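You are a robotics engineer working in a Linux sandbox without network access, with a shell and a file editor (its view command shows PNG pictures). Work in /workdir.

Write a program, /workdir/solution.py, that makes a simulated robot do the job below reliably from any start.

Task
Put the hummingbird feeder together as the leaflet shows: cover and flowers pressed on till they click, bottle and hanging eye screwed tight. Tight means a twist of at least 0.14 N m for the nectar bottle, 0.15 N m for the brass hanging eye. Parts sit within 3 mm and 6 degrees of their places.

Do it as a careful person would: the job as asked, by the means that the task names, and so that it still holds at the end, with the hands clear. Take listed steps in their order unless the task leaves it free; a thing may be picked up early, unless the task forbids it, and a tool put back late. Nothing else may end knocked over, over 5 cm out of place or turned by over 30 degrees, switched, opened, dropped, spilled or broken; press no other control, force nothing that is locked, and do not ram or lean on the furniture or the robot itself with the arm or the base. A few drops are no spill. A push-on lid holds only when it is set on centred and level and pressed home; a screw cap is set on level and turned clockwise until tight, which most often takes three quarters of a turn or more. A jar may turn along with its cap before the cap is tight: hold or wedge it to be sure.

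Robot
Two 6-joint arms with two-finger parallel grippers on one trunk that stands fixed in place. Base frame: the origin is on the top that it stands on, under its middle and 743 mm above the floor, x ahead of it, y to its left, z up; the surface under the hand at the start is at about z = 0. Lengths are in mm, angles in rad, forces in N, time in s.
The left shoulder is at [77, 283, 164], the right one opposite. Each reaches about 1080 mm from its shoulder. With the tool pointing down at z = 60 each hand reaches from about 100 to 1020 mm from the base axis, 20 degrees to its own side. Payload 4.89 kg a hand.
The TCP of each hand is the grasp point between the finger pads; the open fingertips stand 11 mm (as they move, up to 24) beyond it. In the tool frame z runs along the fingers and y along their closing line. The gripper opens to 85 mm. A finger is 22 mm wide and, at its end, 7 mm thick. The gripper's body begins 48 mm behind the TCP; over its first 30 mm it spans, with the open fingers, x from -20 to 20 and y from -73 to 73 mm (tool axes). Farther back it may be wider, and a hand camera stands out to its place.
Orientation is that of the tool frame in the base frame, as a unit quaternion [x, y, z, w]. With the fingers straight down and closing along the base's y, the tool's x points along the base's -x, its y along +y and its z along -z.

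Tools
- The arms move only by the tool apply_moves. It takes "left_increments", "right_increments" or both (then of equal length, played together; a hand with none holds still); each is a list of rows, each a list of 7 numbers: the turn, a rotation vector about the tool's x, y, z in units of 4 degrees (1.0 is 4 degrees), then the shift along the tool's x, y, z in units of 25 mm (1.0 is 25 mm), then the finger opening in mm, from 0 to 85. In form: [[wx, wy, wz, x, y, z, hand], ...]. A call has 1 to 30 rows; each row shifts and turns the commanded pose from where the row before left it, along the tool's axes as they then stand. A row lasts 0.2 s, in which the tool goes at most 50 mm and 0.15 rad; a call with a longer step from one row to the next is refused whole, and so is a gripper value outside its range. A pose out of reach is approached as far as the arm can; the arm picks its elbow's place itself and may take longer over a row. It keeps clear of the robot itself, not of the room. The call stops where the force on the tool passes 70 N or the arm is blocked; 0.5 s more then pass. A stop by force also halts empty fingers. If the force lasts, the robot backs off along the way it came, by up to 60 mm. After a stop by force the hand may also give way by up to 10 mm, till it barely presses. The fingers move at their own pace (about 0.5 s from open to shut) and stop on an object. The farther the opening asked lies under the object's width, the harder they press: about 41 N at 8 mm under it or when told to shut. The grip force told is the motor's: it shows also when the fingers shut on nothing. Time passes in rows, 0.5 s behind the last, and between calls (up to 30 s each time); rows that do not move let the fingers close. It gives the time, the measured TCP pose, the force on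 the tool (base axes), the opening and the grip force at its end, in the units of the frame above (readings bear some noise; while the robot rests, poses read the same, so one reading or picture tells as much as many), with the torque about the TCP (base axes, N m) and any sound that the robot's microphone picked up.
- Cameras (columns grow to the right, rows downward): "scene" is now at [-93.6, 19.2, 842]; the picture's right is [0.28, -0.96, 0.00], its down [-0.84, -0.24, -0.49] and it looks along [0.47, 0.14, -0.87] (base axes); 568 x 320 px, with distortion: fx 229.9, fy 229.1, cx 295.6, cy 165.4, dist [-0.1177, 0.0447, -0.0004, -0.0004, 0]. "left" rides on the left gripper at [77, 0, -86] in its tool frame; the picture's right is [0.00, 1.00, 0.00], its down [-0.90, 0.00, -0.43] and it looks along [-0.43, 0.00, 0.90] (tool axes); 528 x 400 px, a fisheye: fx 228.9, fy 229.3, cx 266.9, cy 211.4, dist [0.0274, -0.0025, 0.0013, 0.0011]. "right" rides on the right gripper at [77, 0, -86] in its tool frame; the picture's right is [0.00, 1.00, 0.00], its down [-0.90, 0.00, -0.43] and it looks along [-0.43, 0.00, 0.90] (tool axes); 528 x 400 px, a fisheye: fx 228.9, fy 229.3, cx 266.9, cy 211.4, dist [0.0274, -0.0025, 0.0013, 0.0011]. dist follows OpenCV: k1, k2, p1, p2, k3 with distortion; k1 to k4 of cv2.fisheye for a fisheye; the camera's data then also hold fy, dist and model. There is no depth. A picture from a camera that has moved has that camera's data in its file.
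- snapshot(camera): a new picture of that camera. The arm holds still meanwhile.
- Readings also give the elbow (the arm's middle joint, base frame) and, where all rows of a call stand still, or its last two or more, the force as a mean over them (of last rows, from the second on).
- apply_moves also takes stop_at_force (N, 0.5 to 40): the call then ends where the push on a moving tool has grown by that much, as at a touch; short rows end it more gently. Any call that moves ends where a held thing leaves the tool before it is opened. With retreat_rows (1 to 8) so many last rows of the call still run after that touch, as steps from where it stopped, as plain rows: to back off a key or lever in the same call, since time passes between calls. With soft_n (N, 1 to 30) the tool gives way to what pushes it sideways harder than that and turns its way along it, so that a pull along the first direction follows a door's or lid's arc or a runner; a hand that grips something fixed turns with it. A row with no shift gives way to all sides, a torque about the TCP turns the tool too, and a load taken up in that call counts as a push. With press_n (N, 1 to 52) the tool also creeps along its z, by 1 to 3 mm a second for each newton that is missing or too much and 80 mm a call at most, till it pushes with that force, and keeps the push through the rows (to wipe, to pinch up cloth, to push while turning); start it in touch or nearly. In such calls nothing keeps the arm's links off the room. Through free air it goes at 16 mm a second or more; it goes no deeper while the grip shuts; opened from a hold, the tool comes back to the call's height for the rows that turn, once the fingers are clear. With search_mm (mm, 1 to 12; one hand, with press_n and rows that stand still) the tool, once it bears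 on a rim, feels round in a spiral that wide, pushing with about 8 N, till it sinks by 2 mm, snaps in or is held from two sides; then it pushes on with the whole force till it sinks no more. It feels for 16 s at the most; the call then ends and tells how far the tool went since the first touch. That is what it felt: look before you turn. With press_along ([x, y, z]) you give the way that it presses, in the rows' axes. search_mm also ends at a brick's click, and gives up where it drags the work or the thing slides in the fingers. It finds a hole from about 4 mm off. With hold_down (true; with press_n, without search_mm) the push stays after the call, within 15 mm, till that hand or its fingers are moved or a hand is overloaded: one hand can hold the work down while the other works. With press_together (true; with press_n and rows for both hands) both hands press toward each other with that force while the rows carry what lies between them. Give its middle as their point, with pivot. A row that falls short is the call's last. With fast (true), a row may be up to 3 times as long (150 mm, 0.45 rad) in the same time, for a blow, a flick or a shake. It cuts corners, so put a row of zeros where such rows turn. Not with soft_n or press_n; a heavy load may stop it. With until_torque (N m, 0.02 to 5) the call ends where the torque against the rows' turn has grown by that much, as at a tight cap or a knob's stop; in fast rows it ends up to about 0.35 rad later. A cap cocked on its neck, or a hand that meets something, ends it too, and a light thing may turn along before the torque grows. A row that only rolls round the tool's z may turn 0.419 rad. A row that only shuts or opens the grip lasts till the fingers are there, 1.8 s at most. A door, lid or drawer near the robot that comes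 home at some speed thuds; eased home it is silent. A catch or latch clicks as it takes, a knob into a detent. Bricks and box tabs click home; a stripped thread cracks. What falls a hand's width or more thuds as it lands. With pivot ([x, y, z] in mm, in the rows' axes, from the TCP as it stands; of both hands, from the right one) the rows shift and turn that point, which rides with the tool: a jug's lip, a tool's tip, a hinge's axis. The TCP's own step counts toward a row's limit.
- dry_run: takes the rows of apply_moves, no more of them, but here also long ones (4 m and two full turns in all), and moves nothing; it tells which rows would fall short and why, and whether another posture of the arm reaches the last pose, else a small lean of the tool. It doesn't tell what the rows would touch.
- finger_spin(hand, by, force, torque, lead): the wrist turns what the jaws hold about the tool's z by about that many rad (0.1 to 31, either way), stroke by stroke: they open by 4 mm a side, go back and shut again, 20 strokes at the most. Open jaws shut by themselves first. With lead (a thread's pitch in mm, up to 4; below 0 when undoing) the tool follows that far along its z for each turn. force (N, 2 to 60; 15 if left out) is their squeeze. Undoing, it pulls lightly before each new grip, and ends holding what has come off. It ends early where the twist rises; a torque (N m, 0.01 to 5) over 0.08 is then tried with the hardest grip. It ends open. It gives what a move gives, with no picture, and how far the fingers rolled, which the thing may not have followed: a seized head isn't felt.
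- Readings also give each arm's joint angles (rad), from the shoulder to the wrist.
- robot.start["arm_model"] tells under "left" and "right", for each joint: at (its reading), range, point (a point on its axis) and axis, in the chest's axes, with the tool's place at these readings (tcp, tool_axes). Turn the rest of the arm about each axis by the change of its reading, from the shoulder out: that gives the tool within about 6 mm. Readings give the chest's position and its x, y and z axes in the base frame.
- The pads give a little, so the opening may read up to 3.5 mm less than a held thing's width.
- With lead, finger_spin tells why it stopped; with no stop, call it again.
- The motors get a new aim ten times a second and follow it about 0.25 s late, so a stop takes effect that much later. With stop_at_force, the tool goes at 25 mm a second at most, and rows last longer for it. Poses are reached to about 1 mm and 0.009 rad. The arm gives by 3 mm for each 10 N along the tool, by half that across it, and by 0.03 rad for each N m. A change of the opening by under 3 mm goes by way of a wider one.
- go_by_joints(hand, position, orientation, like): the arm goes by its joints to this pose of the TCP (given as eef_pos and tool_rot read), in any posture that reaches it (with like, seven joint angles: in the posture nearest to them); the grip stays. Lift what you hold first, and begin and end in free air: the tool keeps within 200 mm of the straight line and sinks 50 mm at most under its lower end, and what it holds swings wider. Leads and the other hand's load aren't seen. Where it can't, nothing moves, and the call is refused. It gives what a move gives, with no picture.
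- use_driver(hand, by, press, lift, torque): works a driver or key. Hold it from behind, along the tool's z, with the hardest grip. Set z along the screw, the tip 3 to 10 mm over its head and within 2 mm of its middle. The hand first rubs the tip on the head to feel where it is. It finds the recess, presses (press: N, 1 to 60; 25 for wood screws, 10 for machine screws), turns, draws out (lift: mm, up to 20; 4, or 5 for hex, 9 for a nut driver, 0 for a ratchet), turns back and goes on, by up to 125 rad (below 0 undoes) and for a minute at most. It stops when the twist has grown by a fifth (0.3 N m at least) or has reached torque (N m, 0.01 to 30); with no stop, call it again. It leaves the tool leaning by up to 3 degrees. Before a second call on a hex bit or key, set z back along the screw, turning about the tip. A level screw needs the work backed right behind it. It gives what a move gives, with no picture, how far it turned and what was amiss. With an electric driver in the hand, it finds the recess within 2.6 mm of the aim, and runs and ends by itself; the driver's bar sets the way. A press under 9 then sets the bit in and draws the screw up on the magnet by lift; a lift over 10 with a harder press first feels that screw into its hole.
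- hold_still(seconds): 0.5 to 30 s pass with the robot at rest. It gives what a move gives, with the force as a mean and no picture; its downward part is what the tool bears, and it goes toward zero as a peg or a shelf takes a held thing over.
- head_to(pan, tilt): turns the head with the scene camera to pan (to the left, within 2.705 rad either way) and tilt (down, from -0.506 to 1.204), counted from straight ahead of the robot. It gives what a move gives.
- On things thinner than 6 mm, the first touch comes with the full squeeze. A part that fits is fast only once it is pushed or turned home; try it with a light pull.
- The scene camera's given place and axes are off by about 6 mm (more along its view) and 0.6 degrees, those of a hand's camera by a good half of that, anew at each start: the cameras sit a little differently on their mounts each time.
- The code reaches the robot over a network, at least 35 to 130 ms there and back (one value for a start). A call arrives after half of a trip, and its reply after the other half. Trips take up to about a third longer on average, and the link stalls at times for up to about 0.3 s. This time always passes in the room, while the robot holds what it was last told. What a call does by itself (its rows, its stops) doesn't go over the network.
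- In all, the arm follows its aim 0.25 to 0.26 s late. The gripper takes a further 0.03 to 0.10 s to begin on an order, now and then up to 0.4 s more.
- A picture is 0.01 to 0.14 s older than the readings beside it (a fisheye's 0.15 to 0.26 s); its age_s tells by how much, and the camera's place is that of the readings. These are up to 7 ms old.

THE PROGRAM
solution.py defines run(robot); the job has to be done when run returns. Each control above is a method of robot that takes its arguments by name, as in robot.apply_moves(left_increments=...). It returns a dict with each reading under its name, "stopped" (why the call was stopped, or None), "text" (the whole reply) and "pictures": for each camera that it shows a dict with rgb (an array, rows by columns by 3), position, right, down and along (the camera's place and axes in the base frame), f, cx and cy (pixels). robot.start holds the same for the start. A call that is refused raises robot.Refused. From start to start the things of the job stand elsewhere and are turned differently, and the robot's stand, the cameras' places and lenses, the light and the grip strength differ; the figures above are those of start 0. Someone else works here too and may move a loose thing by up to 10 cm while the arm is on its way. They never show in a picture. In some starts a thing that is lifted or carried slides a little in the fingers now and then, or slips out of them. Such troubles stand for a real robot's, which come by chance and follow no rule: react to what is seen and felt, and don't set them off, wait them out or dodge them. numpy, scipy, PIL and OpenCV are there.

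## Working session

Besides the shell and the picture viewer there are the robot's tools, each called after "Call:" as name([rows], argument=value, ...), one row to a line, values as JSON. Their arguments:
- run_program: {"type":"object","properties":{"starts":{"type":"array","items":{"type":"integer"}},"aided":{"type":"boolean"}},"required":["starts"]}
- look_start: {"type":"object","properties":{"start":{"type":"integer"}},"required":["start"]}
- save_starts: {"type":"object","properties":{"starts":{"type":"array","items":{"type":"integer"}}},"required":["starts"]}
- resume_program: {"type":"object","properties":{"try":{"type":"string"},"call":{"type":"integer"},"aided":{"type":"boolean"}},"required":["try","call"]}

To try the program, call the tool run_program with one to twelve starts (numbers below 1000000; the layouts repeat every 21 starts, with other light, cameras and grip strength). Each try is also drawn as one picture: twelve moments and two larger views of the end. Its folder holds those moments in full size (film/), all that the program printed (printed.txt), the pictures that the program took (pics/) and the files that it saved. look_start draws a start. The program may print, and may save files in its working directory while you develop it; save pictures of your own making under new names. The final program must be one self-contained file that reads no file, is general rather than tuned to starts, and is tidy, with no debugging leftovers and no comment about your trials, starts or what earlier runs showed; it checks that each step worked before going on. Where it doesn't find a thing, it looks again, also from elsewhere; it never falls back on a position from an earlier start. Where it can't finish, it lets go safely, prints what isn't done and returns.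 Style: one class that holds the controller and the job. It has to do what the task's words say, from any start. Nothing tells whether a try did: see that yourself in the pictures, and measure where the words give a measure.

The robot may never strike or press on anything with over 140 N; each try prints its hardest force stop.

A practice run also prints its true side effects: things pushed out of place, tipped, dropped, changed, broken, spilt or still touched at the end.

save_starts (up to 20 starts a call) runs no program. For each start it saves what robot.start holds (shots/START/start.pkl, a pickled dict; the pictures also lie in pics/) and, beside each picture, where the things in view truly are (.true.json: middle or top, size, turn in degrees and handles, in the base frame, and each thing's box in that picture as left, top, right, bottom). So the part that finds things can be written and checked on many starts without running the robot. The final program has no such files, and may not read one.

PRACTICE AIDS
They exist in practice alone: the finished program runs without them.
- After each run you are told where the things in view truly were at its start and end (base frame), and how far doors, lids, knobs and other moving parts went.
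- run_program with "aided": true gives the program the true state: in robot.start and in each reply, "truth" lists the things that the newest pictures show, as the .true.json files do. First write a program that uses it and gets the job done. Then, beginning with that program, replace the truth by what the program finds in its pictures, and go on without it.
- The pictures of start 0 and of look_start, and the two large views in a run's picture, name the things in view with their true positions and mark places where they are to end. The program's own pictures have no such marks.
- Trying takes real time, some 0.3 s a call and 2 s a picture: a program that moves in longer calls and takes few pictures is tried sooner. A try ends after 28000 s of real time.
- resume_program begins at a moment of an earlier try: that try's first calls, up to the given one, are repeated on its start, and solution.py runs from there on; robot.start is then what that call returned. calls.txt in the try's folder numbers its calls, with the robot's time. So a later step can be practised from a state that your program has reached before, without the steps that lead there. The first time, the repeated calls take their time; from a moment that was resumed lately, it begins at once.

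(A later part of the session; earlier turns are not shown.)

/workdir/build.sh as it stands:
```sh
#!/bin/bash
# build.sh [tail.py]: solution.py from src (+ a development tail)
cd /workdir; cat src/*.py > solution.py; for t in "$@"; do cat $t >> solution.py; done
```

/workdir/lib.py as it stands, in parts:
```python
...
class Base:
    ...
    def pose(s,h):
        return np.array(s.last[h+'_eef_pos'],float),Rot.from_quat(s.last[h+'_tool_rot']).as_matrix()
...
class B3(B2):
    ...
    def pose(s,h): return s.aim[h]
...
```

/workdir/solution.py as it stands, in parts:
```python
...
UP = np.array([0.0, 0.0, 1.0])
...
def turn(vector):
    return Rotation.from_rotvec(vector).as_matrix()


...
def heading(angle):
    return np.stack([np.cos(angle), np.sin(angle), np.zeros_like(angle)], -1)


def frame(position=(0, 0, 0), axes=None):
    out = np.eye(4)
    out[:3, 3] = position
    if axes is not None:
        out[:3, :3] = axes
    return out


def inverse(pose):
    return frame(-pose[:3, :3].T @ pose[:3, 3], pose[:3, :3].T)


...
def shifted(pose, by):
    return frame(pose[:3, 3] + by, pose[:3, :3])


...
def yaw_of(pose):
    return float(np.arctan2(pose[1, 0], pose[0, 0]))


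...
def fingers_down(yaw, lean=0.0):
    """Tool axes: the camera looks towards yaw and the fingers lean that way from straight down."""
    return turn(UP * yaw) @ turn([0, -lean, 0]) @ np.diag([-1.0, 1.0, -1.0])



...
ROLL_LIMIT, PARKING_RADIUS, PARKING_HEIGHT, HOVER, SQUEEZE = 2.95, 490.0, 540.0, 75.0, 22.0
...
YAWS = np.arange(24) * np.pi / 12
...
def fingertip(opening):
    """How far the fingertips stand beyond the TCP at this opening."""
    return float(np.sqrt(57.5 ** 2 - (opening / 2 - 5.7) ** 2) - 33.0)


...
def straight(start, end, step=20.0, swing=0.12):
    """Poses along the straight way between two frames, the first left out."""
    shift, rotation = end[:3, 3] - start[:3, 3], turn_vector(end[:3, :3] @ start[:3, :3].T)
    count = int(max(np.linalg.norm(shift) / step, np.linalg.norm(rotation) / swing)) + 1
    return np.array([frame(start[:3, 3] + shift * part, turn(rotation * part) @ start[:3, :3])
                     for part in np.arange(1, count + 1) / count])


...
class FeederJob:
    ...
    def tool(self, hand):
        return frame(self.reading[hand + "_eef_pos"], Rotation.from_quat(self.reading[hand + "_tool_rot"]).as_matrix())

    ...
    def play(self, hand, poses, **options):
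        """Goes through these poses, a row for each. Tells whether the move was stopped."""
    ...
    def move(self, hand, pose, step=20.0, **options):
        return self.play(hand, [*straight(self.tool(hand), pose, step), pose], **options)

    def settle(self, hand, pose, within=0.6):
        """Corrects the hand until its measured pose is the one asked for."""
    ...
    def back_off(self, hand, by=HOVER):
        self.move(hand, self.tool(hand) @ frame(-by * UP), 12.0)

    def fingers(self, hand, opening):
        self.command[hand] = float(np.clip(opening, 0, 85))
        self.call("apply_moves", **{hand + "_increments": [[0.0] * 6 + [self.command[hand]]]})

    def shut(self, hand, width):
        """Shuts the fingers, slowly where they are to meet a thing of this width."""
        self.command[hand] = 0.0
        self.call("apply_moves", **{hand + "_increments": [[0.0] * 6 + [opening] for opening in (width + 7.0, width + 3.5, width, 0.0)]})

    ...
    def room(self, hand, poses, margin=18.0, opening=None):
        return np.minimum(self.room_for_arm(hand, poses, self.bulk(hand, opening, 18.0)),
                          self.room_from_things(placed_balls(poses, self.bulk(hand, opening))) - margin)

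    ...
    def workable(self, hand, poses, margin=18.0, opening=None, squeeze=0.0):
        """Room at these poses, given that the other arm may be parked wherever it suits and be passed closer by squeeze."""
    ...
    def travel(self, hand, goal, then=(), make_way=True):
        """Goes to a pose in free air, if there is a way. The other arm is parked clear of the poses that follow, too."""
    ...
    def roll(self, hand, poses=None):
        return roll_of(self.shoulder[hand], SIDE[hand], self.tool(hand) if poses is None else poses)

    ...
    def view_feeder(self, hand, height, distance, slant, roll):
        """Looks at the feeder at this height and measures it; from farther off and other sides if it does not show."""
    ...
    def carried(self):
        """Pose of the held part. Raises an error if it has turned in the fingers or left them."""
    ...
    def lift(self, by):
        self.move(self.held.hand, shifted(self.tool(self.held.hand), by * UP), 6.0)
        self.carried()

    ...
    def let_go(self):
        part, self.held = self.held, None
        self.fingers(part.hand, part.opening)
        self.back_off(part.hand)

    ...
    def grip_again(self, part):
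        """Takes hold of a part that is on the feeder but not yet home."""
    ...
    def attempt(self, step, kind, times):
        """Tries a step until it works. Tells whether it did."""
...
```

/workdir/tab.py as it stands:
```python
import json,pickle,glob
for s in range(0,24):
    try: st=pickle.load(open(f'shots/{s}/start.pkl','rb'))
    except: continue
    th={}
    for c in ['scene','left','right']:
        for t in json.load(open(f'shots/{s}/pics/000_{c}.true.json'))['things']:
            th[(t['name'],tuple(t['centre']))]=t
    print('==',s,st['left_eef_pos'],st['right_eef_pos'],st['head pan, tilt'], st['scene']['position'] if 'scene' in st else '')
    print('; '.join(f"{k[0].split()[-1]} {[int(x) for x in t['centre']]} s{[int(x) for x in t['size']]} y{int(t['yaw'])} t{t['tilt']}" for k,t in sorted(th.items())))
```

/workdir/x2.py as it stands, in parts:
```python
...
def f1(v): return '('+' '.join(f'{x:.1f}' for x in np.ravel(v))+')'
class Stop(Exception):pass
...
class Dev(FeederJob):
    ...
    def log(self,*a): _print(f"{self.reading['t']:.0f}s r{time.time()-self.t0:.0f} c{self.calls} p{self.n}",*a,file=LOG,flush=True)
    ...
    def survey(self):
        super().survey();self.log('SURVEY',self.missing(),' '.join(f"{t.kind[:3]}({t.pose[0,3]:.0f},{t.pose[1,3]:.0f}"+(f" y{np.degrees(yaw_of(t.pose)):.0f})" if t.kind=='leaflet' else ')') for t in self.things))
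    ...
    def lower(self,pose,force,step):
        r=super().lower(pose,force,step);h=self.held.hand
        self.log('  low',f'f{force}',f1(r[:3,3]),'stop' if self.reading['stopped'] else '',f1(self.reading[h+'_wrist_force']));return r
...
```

```bash
cd /workdir && sed -n 1,79p src/a_head.py && grep -n -A22 "^def hand_balls" src/d_arm.py && grep -n -A28 "^def spin_into_place" src/f_edges.py && grep -n "^def \|^[A-Z_]* = " src/[b-f]*.py | cut -c1-170 | tail -62
```

```text
"""Puts the hummingbird feeder together: cover, four flowers, bottle, roof, ant moat, hanging eye.

Parts are found by colour in the scene and hand pictures and then measured by fitting their
outlines. Lengths are in mm, angles in rad, forces in N, torques in N m. A frame is a 4 x 4 matrix.
"""
import contextlib
import functools
import itertools
import re
from types import SimpleNamespace

import cv2
import numpy as np
from scipy.spatial.transform import Rotation

UP = np.array([0.0, 0.0, 1.0])
HANDS = ("left", "right")


# ---------------------------------------------------------------- frames

def unit(v):
    v = np.asarray(v, float)
    return v / (np.linalg.norm(v, axis=-1, keepdims=True) + 1e-12)


def turn(vector):
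    return Rotation.from_rotvec(vector).as_matrix()


def turn_vector(matrix):
    return Rotation.from_matrix(matrix).as_rotvec()


def wrap(angle, period=2 * np.pi):
    return (angle + period / 2) % period - period / 2


def heading(angle):
    return np.stack([np.cos(angle), np.sin(angle), np.zeros_like(angle)], -1)


def frame(position=(0, 0, 0), axes=None):
    out = np.eye(4)
    out[:3, 3] = position
    if axes is not None:
        out[:3, :3] = axes
    return out


def inverse(pose):
    return frame(-pose[:3, :3].T @ pose[:3, 3], pose[:3, :3].T)


def apply(pose, points):
    return np.asarray(points, float) @ pose[:3, :3].T + pose[:3, 3]


def shifted(pose, by):
    return frame(pose[:3, 3] + by, pose[:3, :3])


def tilt_of(pose):
    return float(np.arccos(np.clip(pose[2, 2], -1, 1)))


def yaw_of(pose):
    return float(np.arctan2(pose[1, 0], pose[0, 0]))


def gap(a, b):
    """Distance on the table between two frames."""
    return float(np.linalg.norm(a[:2, 3] - b[:2, 3]))


def fingers_down(yaw, lean=0.0):
    """Tool axes: the camera looks towards yaw and the fingers lean that way from straight down."""
    return turn(UP * yaw) @ turn([0, -lean, 0]) @ np.diag([-1.0, 1.0, -1.0])

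21:def hand_balls(opening):
22-    """The gripper and its camera as balls (x, y, z, radius) in the tool frame."""
23-    tip, half = fingertip(opening), opening / 2
24-    balls = [(0, 0, -68, 22), (0, 0, -100, 40), (80, 0, -97, 20), (55, 0, -112, 15), (-45, 0, -100, 21)]
25-    for side in (-1, 1):
26-        balls += [(x, side * (half + 3.5), tip - z, 3.5) for x in (-7.5, 0, 7.5) for z in (3.5, 10)]
27-        balls += [(x, side * (half + 5), tip - z, 5.5) for x in (-5.5, 5.5) for z in (18, 28)]
28-        balls += [(0, side * (half + 13), tip - 42, 14), (0, side * (half + 16), tip - 58, 17),
29-                  (0, side * (38 + half / 3), -68, 22), (0, side * 30, -75, 24)]
30-    return np.array(balls, float)
31-
32-
33-def arm_plane(shoulder, side, position, tool_z):
34-    """Forward and inward directions of the arm's plane and the direction of the last wrist link."""
35-    reach = position - TOOL_LENGTH * tool_z - shoulder
36-    radius = np.maximum(np.hypot(reach[..., 0], reach[..., 1]), WRIST_OFFSET + 1e-3)
37-    azimuth = np.arctan2(reach[..., 1], reach[..., 0]) + side * np.arcsin(WRIST_OFFSET / radius)
38-    forward, inward = heading(azimuth), heading(azimuth - side * np.pi / 2)
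39-    return forward, inward, side * np.cross(inward, tool_z)
40-
41-
42-def roll_of(shoulder, side, poses):
43-    """Angle of the last joint, counted anticlockwise from above when the fingers point down."""
65:def spin_into_place(views, things):
66-    """Turns things about the first one's axis until their spokes, holes and flowers lie on edges in the views."""
67-    centre, curves = frame(things[0].pose[:3, 3]), []
68-    for thing in things:
69-        shape = SHAPES[thing.kind]
70-        marks = [(points + side * radius * np.cross(tangents, UP), tangents)
71-                 for points, tangents, radius in shape.get("tubes", [])[1:] for side in (-1, 1)]
72-        marks += [circle(13.3, 20.5, 20), circle(2.4, 15.5, 12)] if thing.kind == "flower" else shape.get("lines", [])
73-        curves += [apply(inverse(centre) @ thing.pose, [points, points + 0.1 * tangents]) for points, tangents in marks]
74-    spins = np.arange(-120, 120) * np.pi / 120
75-    points, ahead = np.einsum("sij,cpj->cspi", turn(spins[:, None] * UP), np.concatenate(curves, 1)) + centre[:3, 3]
76-    clarity = np.zeros(len(spins))
77-    for view in views:
78-        pixels = project(view, points)
79-        normals = 1.2 * unit(project(view, ahead) - pixels)[..., ::-1] * [1, -1]
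80-        change = np.linalg.norm(sample(view["tones"], pixels + normals) - sample(view["tones"], pixels - normals), axis=-1)
81-        clarity += (np.minimum(change, 0.2) * sample(view["free"], pixels + normals) * sample(view["free"], pixels - normals)).sum(1)
82-    best = spins[np.argmax(clarity)]
83-    best = max(wrap(best + YAWS[::6]), key=lambda spin: np.interp(spin, spins, clarity) * (1 - 0.1 * abs(spin)))
84-    for thing in things:
85-        thing.pose = centre @ frame(axes=turn(UP * best)) @ inverse(centre) @ thing.pose
src/b_parts.py:31:SHAPES = {
src/b_parts.py:56:ORDER = ("cover", "flower", "flower", "flower", "flower", "bottle", "roof", "cup", "eye")
src/b_parts.py:57:SNAPS = ("cover", "flower")
src/b_parts.py:58:NAMES = {"cover": "feeder cover", "flower": "feeding flower", "bottle": "nectar bottle", "roof": "rain roof",
src/b_parts.py:61:GRIPS = {"cover": [(20, 7, 39)], "flower": [(16.5, 5, 27), (15, 5, 27)], "bottle": [(158, 16, 5.5), (100, 12, 52)],
src/b_parts.py:63:TWIST_GRIPS = {"bottle": (137, 3.7, 24), "eye": GRIPS["eye"][0]}
src/b_parts.py:66:FITS = {"cover": (30, 4, 2.5, 23), "flower": (34, 4, 2.2, 25), "bottle": (50, 6, 1.3, 34), "roof": (208, 6, 1.2, 156),
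src/b_parts.py:70:TIGHTENING_PRESS = {"bottle": 4.0, "eye": 3.0}
src/b_parts.py:75:def distance_table(kind, bulky):
src/b_parts.py:85:def distance_to(kind, points, bulky=True):
src/b_parts.py:100:def solids(kind):
src/b_parts.py:117:def extent(kind):
src/b_parts.py:124:def middle_of(kind, pose):
src/b_parts.py:128:def crease_of(profile, crease, camera):
src/b_parts.py:138:def edges_of(kind, camera):
src/c_camera.py:5:def nudge(step):
src/c_camera.py:10:def project(view, points, pose=None):
src/c_camera.py:23:def rays(view, pixels):
src/c_camera.py:33:def at_height(view, pixels, height):
src/c_camera.py:38:def sample(image, pixels):
src/c_camera.py:43:def behind_fingers(view, points):
src/c_camera.py:60:def make_view(picture, correction, robot, hand=None, tool=None, opening=None):
src/c_camera.py:81:def uncovered(view, pixels, distance):
src/d_arm.py:7:CAMERA = frame([77.0, 0.0, -86.2], np.array([[0, 1, 0], [-0.9026, 0, -0.4305], [-0.4305, 0, 0.9026]]).T)
src/d_arm.py:8:CAMERA_SLANT = 0.445
src/d_arm.py:9:YAWS = np.arange(24) * np.pi / 12
src/d_arm.py:11:LOOKOUTS = {"right": [(20, -170, 1.9), (130, -150, 2.0), (430, -200, 0.2), (420, 60, 0.3), (260, 140, 1.0)],
src/d_arm.py:13:MAST = np.array([[0, 0, -20, 0, 0, 20, 48], [-95, 0, 100, 60, 0, 100, 30], [0, 0, 100, -160, 0, 840, 20]], float)
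src/d_arm.py:16:def fingertip(opening):
src/d_arm.py:21:def hand_balls(opening):
src/d_arm.py:33:def arm_plane(shoulder, side, position, tool_z):
src/d_arm.py:42:def roll_of(shoulder, side, poses):
src/d_arm.py:49:def poses_with_roll(shoulder, side, position, tool_z, roll):
src/d_arm.py:57:def arm_links(shoulder, side, poses):
src/d_arm.py:80:def link_balls(links):
src/d_arm.py:87:def placed_balls(poses, balls):
src/d_arm.py:92:def capsule_room(balls, capsules):
src/d_arm.py:102:def straight(start, end, step=20.0, swing=0.12):
src/d_arm.py:110:def swept(shoulder, side, corners, step):
src/d_arm.py:128:def routes(shoulder, side, start, goal, step):
src/d_arm.py:153:def passable(poses, room_at):
src/d_arm.py:163:def view_poses(target, distance, slant):
src/e_vision.py:6:COLOURS = {"red": (-16, 11, 0.42, 2), "copper": (11, 25, 0.42, 2), "wood": (21, 35, 0.45, 2), "yellow": (35, 62, 0.4, 2),
src/e_vision.py:9:SPOTS = [(-155, 185), (103, 40), (-52, 198), (52, 183), (-153, 128), (-52, 118), (-100, 52), (-100, 25), (-52, 91)]
src/e_vision.py:10:BLANKS = [(155, 120), (0, 40), (-165, 40), (48, 35), (160, 40), (-103, 122), (0, 120), (105, 110), (112, 195), (-50, 45)]
src/e_vision.py:11:SIGHT_STEPS = np.concatenate([np.geomspace(2, 60, 16), np.arange(75, 300, 15), np.arange(300, 800, 40)])
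src/e_vision.py:14:def develop(view):
src/e_vision.py:28:def evidence(view, colour):
src/e_vision.py:39:def hidden(points, camera, things, slack=-0.7):
src/e_vision.py:55:def in_sight(view, points, things=()):
src/e_vision.py:63:def window(view, kind, pose):
src/e_vision.py:78:def likeness(windows, kind, pose, doubt=0.0):
src/e_vision.py:97:def climb(score, start, steps, halvings=3):
src/e_vision.py:116:def blobs(view, colour, height, smallest, largest):
src/e_vision.py:125:def patch_of(kind, pose):
src/e_vision.py:130:def resting(kind, place, tilt, bearing, floor=0.0):
src/e_vision.py:137:def candidates(kind, views, things, tilt=0.0, floor=0.0, wanted=lambda place: True):
src/e_vision.py:167:def find_leaflet(views, in_front):
src/f_edges.py:5:def nearest_edges(view, pixels, normals, reach):
src/f_edges.py:17:def pixel_rates(view, points, normals, pivot):
src/f_edges.py:24:def fit_edges(views, groups, scene, camera_spread=None, reaches=(5, 3, 2, 1.5)):
src/f_edges.py:65:def spin_into_place(views, things):
```

```bash
cd /workdir && cat > x7.py <<'E'
CAP=700
class Dev(Dev):
    def tr(self,tag):
        r=self.robot.snapshot(camera='scene');T={x['name'].split()[-1]:x for x in r['truth']}
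        self.log('X',tag,self.sounds[-1],[(k[0],x['yaw'],x['centre'][2],x['tilt']) for k,x in T.items() if k in('dish','cover','bottle')])
    def ft(self,h):return f1(self.reading[h+'_wrist_force'])+f1(10*np.array(self.reading[h+'_ft_torque']))
    def sprung(self):return self.sounds[-1]=='pop'
    def press_cover(self,hand,forces):
        cover=self.feeder[1];self.view_feeder(hand,40,230,.7,0);self.fingers(hand,0);poses=[]
        for bearing in yaw_of(cover.pose)+np.pi/4+YAWS[::6]:
            for lean in (.6,.75):
                axes=fingers_down(bearing+np.pi,lean)
                poses.append(frame(cover.pose[:3,3]+48*heading(bearing)+10.5*UP-axes@[11,0,fingertip(0)],axes))
        poses=np.array(poses);room=self.workable(hand,poses+frame(6*UP)-np.eye(4),0.)
        self.log('ROOM',f1(room))
        for k in np.argsort(-np.minimum(room,2)+.1*abs(self.roll(hand,poses))):
            above=shifted(poses[k],8*UP)
            if room[k]>=0 and self.travel(hand,above@frame(-HOVER*UP),[poses[k]]):break
        else:raise RuntimeError('no way')
        self.move(hand,above,8.,stop_at_force=4.);self.settle(hand,above,1.)
        for f in forces:
            self.play(hand,straight(self.tool(hand),shifted(poses[k],-8*UP),.6),stop_at_force=f)
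            self.log('X press',f,f1((self.tool(hand)-poses[k])[:3,3]),self.ft(hand),self.sounds[-1])
            self.move(hand,shifted(self.tool(hand),3*UP))
            if not self.sprung():break
        self.back_off(hand);self.tr('pressed')
    def regrip(self,part):
        self.grip_again(part)
    def release(self,part):
        self.let_go();self.feeder.append(part)
    def provoke(self,part):
        h=part.hand
        for k in range(5):
            if self.sprung():break
            t=self.tool(h);self.play(h,[shifted(t,[.5*j*(-1)**k,0,0]) for j in (0,0,0,0,0,0,0,0,1,2,3,3,2,1,0)],press_n=9.+3*k)
    def heal(self,part):
        h=part.hand;self.tr('popped');self.press_cover(h,(4.,7.,11.))
        if self.sprung():
            self.regrip(part);self.lift(14);self.lower(shifted(self.carried(),-20*UP),4.,.7);self.release(part);self.tr('rearmed')
            self.press_cover(h,(4.,7.,11.,16.,24.))
        if self.sprung():raise Stop()
    def assemble(self):
        self.survey()
        for k in ('cover','bottle'):self.attempt(self.mount,k,2)
        part=self.feeder[-1];h=part.hand;self.tr('tight')
        if self.sprung():self.heal(part)
        v=int(self.feeder[0].pose[0,3]>290)+2*int(self.feeder[0].pose[1,3]<90)
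        def tilt(d,rot):
            def go():
                t=self.tool(h)
                self.move(h,t@frame([0,d,0],turn([rot,0,0])),1.);self.log('X tilt',d,rot,self.ft(h),self.sounds[-1])
            return go
        def shut_off(d):
            def go():
                self.fingers(h,22.);self.settle(h,self.tool(h)@frame([0,d,0]));self.shut(h,5.5);self.log('X shut',d,self.ft(h),self.sounds[-1])
            return go
        def pop(off):
            def go():
                self.provoke(part);self.log('X provoked',off)
                if off:
                    self.lift(2.);self.move(h,part.pose@frame(axes=turn(np.radians(off)*UP))@inverse(part.in_hand));self.lower(shifted(self.carried(),-6*UP),3.,.6)
            return go
        plan={0:[pop(0),pop(10),pop(45)],1:[tilt(0,.02),tilt(0,.04),tilt(0,.08),pop(0),pop(25)],2:[tilt(2,0),tilt(4,0),shut_off(2),shut_off(4),pop(0)],3:[pop(0),tilt(2,.015),tilt(-2,.015),shut_off(3)]}[v]
        for act in plan:
            self.regrip(part);act();self.release(part);self.log('X released',self.sounds[-1])
            if self.sprung():self.heal(part)
E
./build.sh x2.py x7.py && python3 -c "import ast;ast.parse(open('solution.py').read())" && rm -f log.txt; python3 tab.py 2>/dev/null | cut -c1-120 | head -24
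```

```text
== 0 [591.5, 351.0, 316.0] [551.0, -105.6, 252.2] [0.281, 1.054] 
cup [151, 200, 14] s[48, 48, 28] y-59 t0; eye [452, 306, 23] s[31, 22, 45] y78 t0; roof [276, 480, 18] s[142, 142, 35] y
== 1 [498.2, 621.3, 309.5] [560.7, -22.0, 331.4] [0.201, 0.984] 
cup [212, 277, 14] s[48, 48, 28] y3 t0; eye [447, 461, 23] s[31, 22, 45] y96 t0; roof [308, 609, 18] s[142, 142, 35] y80
== 2 [401.2, 451.2, 334.6] [474.7, -11.1, 288.4] [0.257, 1.047] 
cup [190, 421, 14] s[48, 48, 28] y-55 t0; eye [444, 291, 23] s[31, 22, 45] y80 t0; roof [367, 554, 18] s[142, 142, 35] y
== 3 [530.5, 476.5, 308.2] [557.8, -60.9, 312.4] [0.246, 1.138] 
cup [247, 348, 14] s[48, 48, 28] y-88 t0; eye [389, 242, 23] s[31, 22, 45] y-149 t0; roof [299, 527, 18] s[142, 142, 35]
== 4 [541.2, 148.3, 279.0] [525.4, -334.8, 328.6] [0.422, 1.194] 
cup [317, 315, 14] s[48, 48, 28] y-141 t0; eye [310, 205, 23] s[31, 22, 45] y-93 t0; roof [211, 450, 18] s[142, 142, 35]
== 5 [244.8, 748.2, 342.2] [547.7, -120.1, 254.7] [0.508, 1.103] 
cup [200, 427, 14] s[48, 48, 28] y-177 t0; eye [149, 345, 23] s[31, 22, 45] y-86 t0; roof [367, 587, 18] s[142, 142, 35]
== 6 [443.5, 512.1, 299.2] [474.6, 18.4, 308.0] [0.398, 1.086] 
cup [274, 286, 14] s[48, 48, 28] y-104 t0; eye [191, 183, 23] s[31, 22, 45] y-167 t0; roof [206, 526, 18] s[142, 142, 35
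== 7 [519.5, 322.1, 319.0] [591.8, -165.7, 320.7] [0.435, 1.112] 
cup [109, 294, 14] s[48, 48, 28] y174 t0; eye [351, 499, 23] s[31, 22, 45] y60 t0; roof [287, 653, 18] s[142, 142, 35] y
== 8 [536.8, 162.6, 307.6] [601.8, -298.8, 291.9] [0.288, 1.126] 
cup [104, 223, 14] s[48, 48, 28] y-161 t0; eye [211, 280, 23] s[31, 22, 45] y-90 t0; roof [285, 527, 18] s[142, 142, 35]
== 9 [537.5, 374.9, 272.3] [556.0, -74.2, 261.7] [0.518, 1.162] 
cup [183, 326, 14] s[48, 48, 28] y-9 t0; eye [181, 211, 23] s[31, 22, 45] y10 t0; roof [282, 643, 18] s[142, 142, 35] y-
== 10 [523.8, 503.0, 297.4] [559.4, -40.5, 272.6] [0.253, 1.133] 
cup [93, 264, 14] s[48, 48, 28] y38 t0; eye [387, 339, 23] s[31, 22, 45] y-180 t0; roof [342, 637, 18] s[142, 142, 35] y
== 11 [599.6, 486.0, 346.9] [548.3, -119.0, 344.5] [0.326, 1.087] 
cup [170, 373, 14] s[48, 48, 28] y123 t0; eye [103, 226, 23] s[31, 22, 45] y138 t0; roof [380, 577, 18] s[142, 142, 35] 
```

Call:
run_program(starts=[47,28,39,24], aided=true)

```text
start 47: the program ran to its end; ended at 388 s after 171 calls; force stops 0; side effects: none; picture: runs/035_start47/film.png
truly, at the start (base frame, mm): nectar dish middle [267.0, 157.0, 15.0], turned -70.0 degrees; copper rain roof middle [366.0, 587.0, 18.0], turned -82.0 degrees; ant moat cup middle [200.0, 427.0, 14.0], turned -177.0 degrees; feeder cover middle [363.0, 381.0, 14.0], turned 28.0 degrees; feeding flower middle [411.0, -116.0, 10.0], turned 7.0 degrees; feeding flower middle [187.0, -75.0, 10.0], turned -118.0 degrees; feeding flower middle [338.0, -182.0, 10.0], turned -173.0 degrees; feeding flower middle [226.0, -149.0, 10.0], turned -147.0 degrees; nectar bottle middle [330.0, -65.0, 102.0], turned -90.0 degrees; brass hanging eye middle [149.0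, 345.0, 23.0], turned -86.0 degrees; drying block middle [305.0, -65.0, 10.0], turned -90.0 degrees
truly, at the end (base frame, mm): nectar dish middle [267.0, 157.0, 15.0], turned -91.0 degrees; copper rain roof middle [366.0, 587.0, 18.0], turned -82.0 degrees; ant moat cup middle [200.0, 427.0, 14.0], turned -177.0 degrees; feeder cover middle [267.0, 158.0, 37.0], turned -1.0 degrees; feeding flower middle [411.0, -116.0, 10.0], turned 7.0 degrees; feeding flower middle [187.0, -75.0, 10.0], turned -118.0 degrees; feeding flower middle [338.0, -182.0, 10.0], turned -173.0 degrees; feeding flower middle [226.0, -149.0, 10.0], turned -147.0 degrees; nectar bottle middle [267.0, 158.0, 130.0], turned 66.0 degrees; brass hanging eye middle [149.0, 345.0, 23.0], turned -86.0 degrees
The feeder is put together.

start 28: the program ran to its end; ended at 322 s after 128 calls; force stops 0; side effects: none; picture: runs/035_start28/film.png
truly, at the start (base frame, mm): nectar dish middle [306.0, 135.0, 15.0], turned -90.0 degrees; copper rain roof middle [287.0, 653.0, 18.0], turned -161.0 degrees; ant moat cup middle [109.0, 294.0, 14.0], turned 174.0 degrees; feeder cover middle [327.0, 356.0, 14.0], turned -4.0 degrees; feeding flower middle [287.0, -183.0, 10.0], turned 178.0 degrees; feeding flower middle [389.0, -67.0, 12.0], turned 56.0 degrees; feeding flower middle [380.0, -156.0, 9.0], turned 31.0 degrees; feeding flower middle [425.0, 9.0, 10.0], turned -106.0 degrees; nectar bottle middle [186.0, -37.0, 96.0], turned -21.0 degrees; brass hanging eye middle [351.0, 499.0, 23.0], turned 60.0 degrees; leaflet middle [564.0, 377.0, 133.0], turned -77.0 degrees; drying block middle [305.0, -65.0, 10.0], turned -90.0 degrees
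truly, at the end (base frame, mm): nectar dish middle [306.0, 135.0, 15.0], turned -90.0 degrees; copper rain roof middle [287.0, 653.0, 18.0], turned -161.0 degrees; ant moat cup middle [109.0, 294.0, 14.0], turned 174.0 degrees; feeder cover middle [395.0, 305.0, 14.0], turned -10.0 degrees; feeding flower middle [287.0, -183.0, 10.0], turned 178.0 degrees; feeding flower middle [389.0, -67.0, 12.0], turned 56.0 degrees; feeding flower middle [380.0, -156.0, 9.0], turned 31.0 degrees; feeding flower middle [425.0, 9.0, 10.0], turned -106.0 degrees; nectar bottle middle [305.0, 138.0, 103.0], turned 99.0 degrees; brass hanging eye middle [351.0, 499.0, 23.0], turned 60.0 degrees; drying block middle [305.0, -65.0, 10.0], turned -90.0 degrees; leaflet middle [564.0, 377.0, 133.0], turned -77.0 degrees
Trying again: the feeder cover slipped out of the fingers
Trying again: the fingers did not shut on the feeder cover
Trying again: the nectar bottle did not stay on
Trying again: the fingers did not shut on the nectar bottle
Traceback (most recent call last):
  File "solution.py", line 1729, in run
    try:Dev(robot).run()
        ~~~~~~~~~~~~~~^^
  File "solution.py", line 1646, in run
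    self.assemble()
    ~~~~~~~~~~~~~^^
  File "solution.py", line 1776, in assemble
    part=self.feeder[-1];h=part.hand;self.tr('tight')
                           ^^^^^^^^^
AttributeError: 'types.SimpleNamespace' object has no attribute 'hand'. Did you mean: 'heard'?

start 39: the program ran to its end; ended at 370 s after 178 calls; force stops 0; side effects: none; picture: runs/035_start39/film.png
truly, at the start (base frame, mm): nectar dish middle [239.0, 29.0, 15.0], turned 41.0 degrees; copper rain roof middle [-82.0, -186.0, 18.0], turned -23.0 degrees; ant moat cup middle [292.0, -239.0, 14.0], turned -138.0 degrees; feeder cover middle [95.0, -106.0, 14.0], turned 42.0 degrees; feeding flower middle [385.0, 304.0, 10.0], turned 35.0 degrees; feeding flower middle [503.0, 103.0, 10.0], turned -86.0 degrees; feeding flower middle [273.0, 235.0, 10.0], turned 158.0 degrees; feeding flower middle [400.0, 65.0, 10.0], turned -73.0 degrees; nectar bottle middle [584.0, 211.0, 96.0], turned -131.0 degrees; brass hanging eye middle [97.0, 138.0, 23.0], turned -139.0 degrees; drying block middle [396.0, 204.0, 10.0], turned 46.0 degrees
truly, at the end (base frame, mm): nectar dish middle [238.0, 30.0, 15.0], turned 11.0 degrees; copper rain roof middle [-82.0, -186.0, 18.0], turned -23.0 degrees; ant moat cup middle [292.0, -239.0, 14.0], turned -138.0 degrees; feeder cover middle [238.0, 30.0, 37.0], turned 11.0 degrees; feeding flower middle [385.0, 304.0, 10.0], turned 35.0 degrees; feeding flower middle [503.0, 103.0, 10.0], turned -86.0 degrees; feeding flower middle [273.0, 235.0, 10.0], turned 158.0 degrees; feeding flower middle [400.0, 65.0, 10.0], turned -73.0 degrees; nectar bottle middle [238.0, 30.0, 130.0], turned -2.0 degrees; brass hanging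 eye middle [97.0, 138.0, 23.0], turned -139.0 degrees
The feeder is put together.

start 24: the program ran to its end; ended at 411 s after 194 calls; force stops 0; side effects: none; picture: runs/035_start24/film.png
truly, at the start (base frame, mm): nectar dish middle [330.0, 32.0, 15.0], turned 3.0 degrees; copper rain roof middle [299.0, 527.0, 18.0], turned -56.0 degrees; ant moat cup middle [247.0, 348.0, 14.0], turned -88.0 degrees; feeder cover middle [136.0, 231.0, 14.0], turned -84.0 degrees; feeding flower middle [372.0, 163.0, 10.0], turned 178.0 degrees; feeding flower middle [176.0, 45.0, 10.0], turned 141.0 degrees; feeding flower middle [152.0, 106.0, 10.0], turned -40.0 degrees; feeding flower middle [148.0, -35.0, 10.0], turned -62.0 degrees; nectar bottle middle [221.0, -193.0, 96.0], turned 52.0 degrees; brass hanging eye middle [389.0, 242.0, 23.0], turned -149.0 degrees; leaflet middle [611.0, 308.0, 133.0], turned -97.0 degrees; drying block middle [308.0, -186.0, 10.0], turned -113.0 degrees
truly, at the end (base frame, mm): nectar dish middle [410.0, -17.0, 15.0], turned -38.0 degrees; copper rain roof middle [299.0, 527.0, 18.0], turned -56.0 degrees; ant moat cup middle [247.0, 348.0, 14.0], turned -88.0 degrees; feeder cover middle [410.0, -17.0, 37.0], turned 142.0 degrees; feeding flower middle [372.0, 163.0, 10.0], turned 178.0 degrees; feeding flower middle [176.0, 45.0, 10.0], turned 141.0 degrees; feeding flower middle [152.0, 106.0, 10.0], turned -40.0 degrees; feeding flower middle [148.0, -35.0, 10.0], turned -62.0 degrees; nectar bottle middle [410.0, -17.0, 130.0], turned 173.0 degrees; brass hanging eye middle [389.0, 242.0, 23.0], turned -149.0 degrees
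The feeder is put together.
```

```bash
cd /workdir; for s in 47 39 24; do echo == $s; grep " X \|HEARD\|ROOM\|STOP\|Trying" runs/035_start$s/log.txt | cut -d' ' -f1,5- | cut -c1-150; done; echo == 28; sed -n '/SURVEY/,$p' runs/035_start28/log.txt | cut -c1-170 | head -16
```

```text
== 47
154s HEARD ['snap']
244s X tight snap [('d', -91.0, 15.0, 0), ('c', -2.0, 37.0, 0), ('b', 62.0, 130.0, 0)]
256s HEARD ['pop']
256s X provoked 0
259s X released pop
259s X popped pop [('d', -91.0, 15.0, 0), ('c', -2.0, 37.0, 0), ('b', 62.0, 130.0, 0)]
264s ROOM (5.0 -17.3 5.8 -7.5 7.2 7.5 -1000.0 -1000.0)
274s HEARD ['snap']
274s X press 4.0 (0.4 1.8 0.4) (0.2 0.0 0.0)(0.0 0.2 0.4) snap
277s X pressed snap [('d', -91.0, 15.0, 0), ('c', -2.0, 37.0, 0), ('b', 62.0, 130.0, 0)]
304s HEARD ['pop']
304s X provoked 10
311s X released pop
311s X popped pop [('d', -91.0, 15.0, 0), ('c', -1.0, 37.0, 0), ('b', 62.0, 130.0, 0)]
314s ROOM (5.4 -17.0 6.3 -7.2 7.2 7.5 -1000.0 -1000.0)
327s HEARD ['snap']
327s X press 4.0 (0.1 0.6 0.3) (-0.3 0.5 0.1)(0.2 -0.1 -0.4) snap
330s X pressed snap [('d', -91.0, 15.0, 0), ('c', -1.0, 37.0, 0), ('b', 62.0, 130.0, 0)]
354s HEARD ['pop']
354s X provoked 45
362s X released pop
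362s X popped pop [('d', -91.0, 15.0, 0), ('c', -1.0, 37.0, 0), ('b', 66.0, 130.0, 0)]
368s ROOM (5.4 -17.3 6.6 -7.5 7.2 7.5 -1000.0 -1000.0)
378s HEARD ['snap']
378s X press 4.0 (-0.4 0.6 0.3) (0.1 -1.0 -0.8)(0.5 0.1 0.1) snap
381s X pressed snap [('d', -91.0, 15.0, 0), ('c', -1.0, 37.0, 0), ('b', 66.0, 130.0, 0)]
== 39
128s HEARD ['snap']
219s X tight snap [('d', 11.0, 15.0, 0), ('c', 11.0, 37.0, 0), ('b', -2.0, 130.0, 0)]
235s X tilt 2 0 (2.7 -2.4 -0.1)(-1.0 -0.9 -0.1) snap
238s X released snap
257s X tilt 4 0 (3.2 -1.7 5.2)(-0.9 -1.1 0.2) snap
261s X released snap
279s X shut 2 (1.6 -0.9 -0.2)(0.0 -0.7 -0.5) snap
282s X released snap
300s HEARD ['pop']
300s X shut 4 (3.0 -1.1 3.6)(-0.9 -1.1 0.3) pop
304s X released pop
304s X popped pop [('d', 11.0, 15.0, 0), ('c', 11.0, 38.0, 0), ('b', -2.0, 131.0, 0)]
309s ROOM (-8.8 -20.8 7.2 3.7 7.2 7.5 -1000.0 -1000.0)
320s HEARD ['snap']
320s X press 4.0 (-0.1 0.9 0.3) (-0.5 -0.3 -0.4)(-0.2 -0.1 -0.2) snap
323s X pressed snap [('d', 11.0, 15.0, 0), ('c', 11.0, 37.0, 0), ('b', -2.0, 130.0, 0)]
340s HEARD ['pop']
340s X provoked 0
344s X released pop
344s X popped pop [('d', 11.0, 15.0, 0), ('c', 11.0, 37.0, 0), ('b', -2.0, 130.0, 0)]
349s ROOM (-8.9 -21.0 7.2 3.3 7.2 7.5 -1000.0 -1000.0)
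361s HEARD ['snap']
361s X press 4.0 (-0.4 -0.2 0.4) (0.6 0.4 1.3)(0.0 -0.4 0.2) snap
364s X pressed snap [('d', 11.0, 15.0, 0), ('c', 11.0, 37.0, 0), ('b', -2.0, 130.0, 0)]
== 24
148s HEARD ['snap']
246s X tight snap [('d', -38.0, 15.0, 0), ('c', 142.0, 37.0, 0), ('b', 173.0, 130.0, 0)]
263s HEARD ['pop']
263s X provoked 0
267s X released pop
267s X popped pop [('d', -38.0, 15.0, 0), ('c', 142.0, 37.0, 0), ('b', 173.0, 130.0, 0)]
272s ROOM (7.2 4.0 7.2 7.5 7.2 7.5 7.2 7.5)
283s HEARD ['snap']
283s X press 4.0 (-0.8 0.1 0.4) (0.5 -0.4 1.2)(-0.2 -0.1 0.0) snap
286s X pressed snap [('d', -38.0, 15.0, 0), ('c', 142.0, 37.0, 0), ('b', 173.0, 130.0, 0)]
301s X tilt 2 0.015 (-0.8 -1.7 2.8)(1.6 0.9 0.5) snap
302s HEARD ['pop']
304s X released pop
304s X popped pop [('d', -38.0, 15.0, 0), ('c', 142.0, 37.0, 0), ('b', 173.0, 130.0, 0)]
309s ROOM (7.2 4.1 7.2 7.5 7.2 7.5 7.2 7.5)
319s HEARD ['snap']
319s X press 4.0 (-0.1 0.1 0.2) (-0.2 0.4 0.4)(0.0 0.3 0.3) snap
322s X pressed snap [('d', -38.0, 15.0, 0), ('c', 142.0, 37.0, 0), ('b', 173.0, 130.0, 0)]
338s X tilt -2 0.015 (-0.1 2.3 1.1)(2.1 0.4 0.4) snap
340s HEARD ['pop']
342s X released pop
342s X popped pop [('d', -38.0, 15.0, 0), ('c', 142.0, 37.0, 0), ('b', 173.0, 130.0, 0)]
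347s ROOM (7.2 5.4 7.2 7.5 7.2 7.5 7.2 7.5)
358s HEARD ['snap']
358s X press 4.0 (-0.5 0.4 0.4) (0.2 -0.3 1.9)(-0.3 0.0 0.0) snap
361s X pressed snap [('d', -38.0, 15.0, 0), ('c', 142.0, 37.0, 0), ('b', 173.0, 130.0, 0)]
382s HEARD ['pop']
382s X shut 3 (0.4 -0.5 2.0)(-1.7 -0.2 -0.1) pop
385s X released pop
385s X popped pop [('d', -38.0, 15.0, 0), ('c', 142.0, 38.0, 0), ('b', 173.0, 131.0, 0)]
390s ROOM (7.2 5.6 7.2 7.5 7.2 7.5 7.2 7.5)
402s HEARD ['snap']
402s X press 4.0 (0.3 -0.9 0.6) (-0.7 0.4 0.5)(-0.2 -0.1 0.1) snap
405s X pressed snap [('d', -38.0, 15.0, 0), ('c', 142.0, 37.0, 0), ('b', 173.0, 130.0, 0)]
== 28
96s r133 c33 p14 SURVEY [] dis(306,136) lea(573,391 y-76) blo(310,-63) cov(327,359) roo(284,660) cup(106,296) flo(288,-182) flo(425,11) bot(188,-38) eye(349,503) flo(382,
116s r144 c36 p15  rec cover 1 True (327.6 356.3 -0.0) tilt0 moved2.5 err(0.6 0.3 -0.6) t0 dyaw0
120s r148 c39 p16  rec cover 2 True (327.8 356.2 -0.0) tilt0 moved0.2 err(0.8 0.2 -0.6) t0 dyaw0
129s r154 c44 p16 GRIP cover right w39.1 lean0 roll-0.0 (0.5 0.0 16.3)
132s r156 c45 p16 STOP stopped in row 8 (right hand): the held thing left the tool; the commanded pose is now the measured one
Trying again: the feeder cover slipped out of the fingers
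138s r162 c49 p17  rec cover 1 True (325.5 360.6 0.0) tilt0 moved5.0 err(0.5 0.6 -0.6) t0 dyaw0
140s r165 c51 p18  rec cover 2 True (325.4 360.5 0.0) tilt0 moved0.2 err(0.4 0.5 -0.6) t0 dyaw0
Trying again: the fingers did not shut on the feeder cover
160s r180 c60 p19  rec bottle 1 True (186.9 -36.4 0.0) tilt0 moved2.0 err(0.9 0.6 0.0) t0
163s r184 c63 p20  rec bottle 2 True (187.0 -36.5 0.0) tilt0 moved0.2 err(1.0 0.5 0.0) t0
174s r191 c69 p20 GRIP bottle right w5.4 lean0 roll-0.1 (-0.1 0.0 8.7)
182s r200 c72 p21  held bottle shift (1.4 -0.0 0.2) deg (-0.0 -0.5 -0.0) err(0.5 -0.0 -0.4) t0
182s r200 c72 p21  feeder True (305.1 136.4) moved0.9 err(-0.9 1.4 0.0) t0 dyaw0
184s r202 c73 p21 FEEL bottle (305.1 136.4 34.0)
192s r210 c78 p21   low f2.5 (304.9 137.8 42.4)  (0.3 0.4 -2.1)
```

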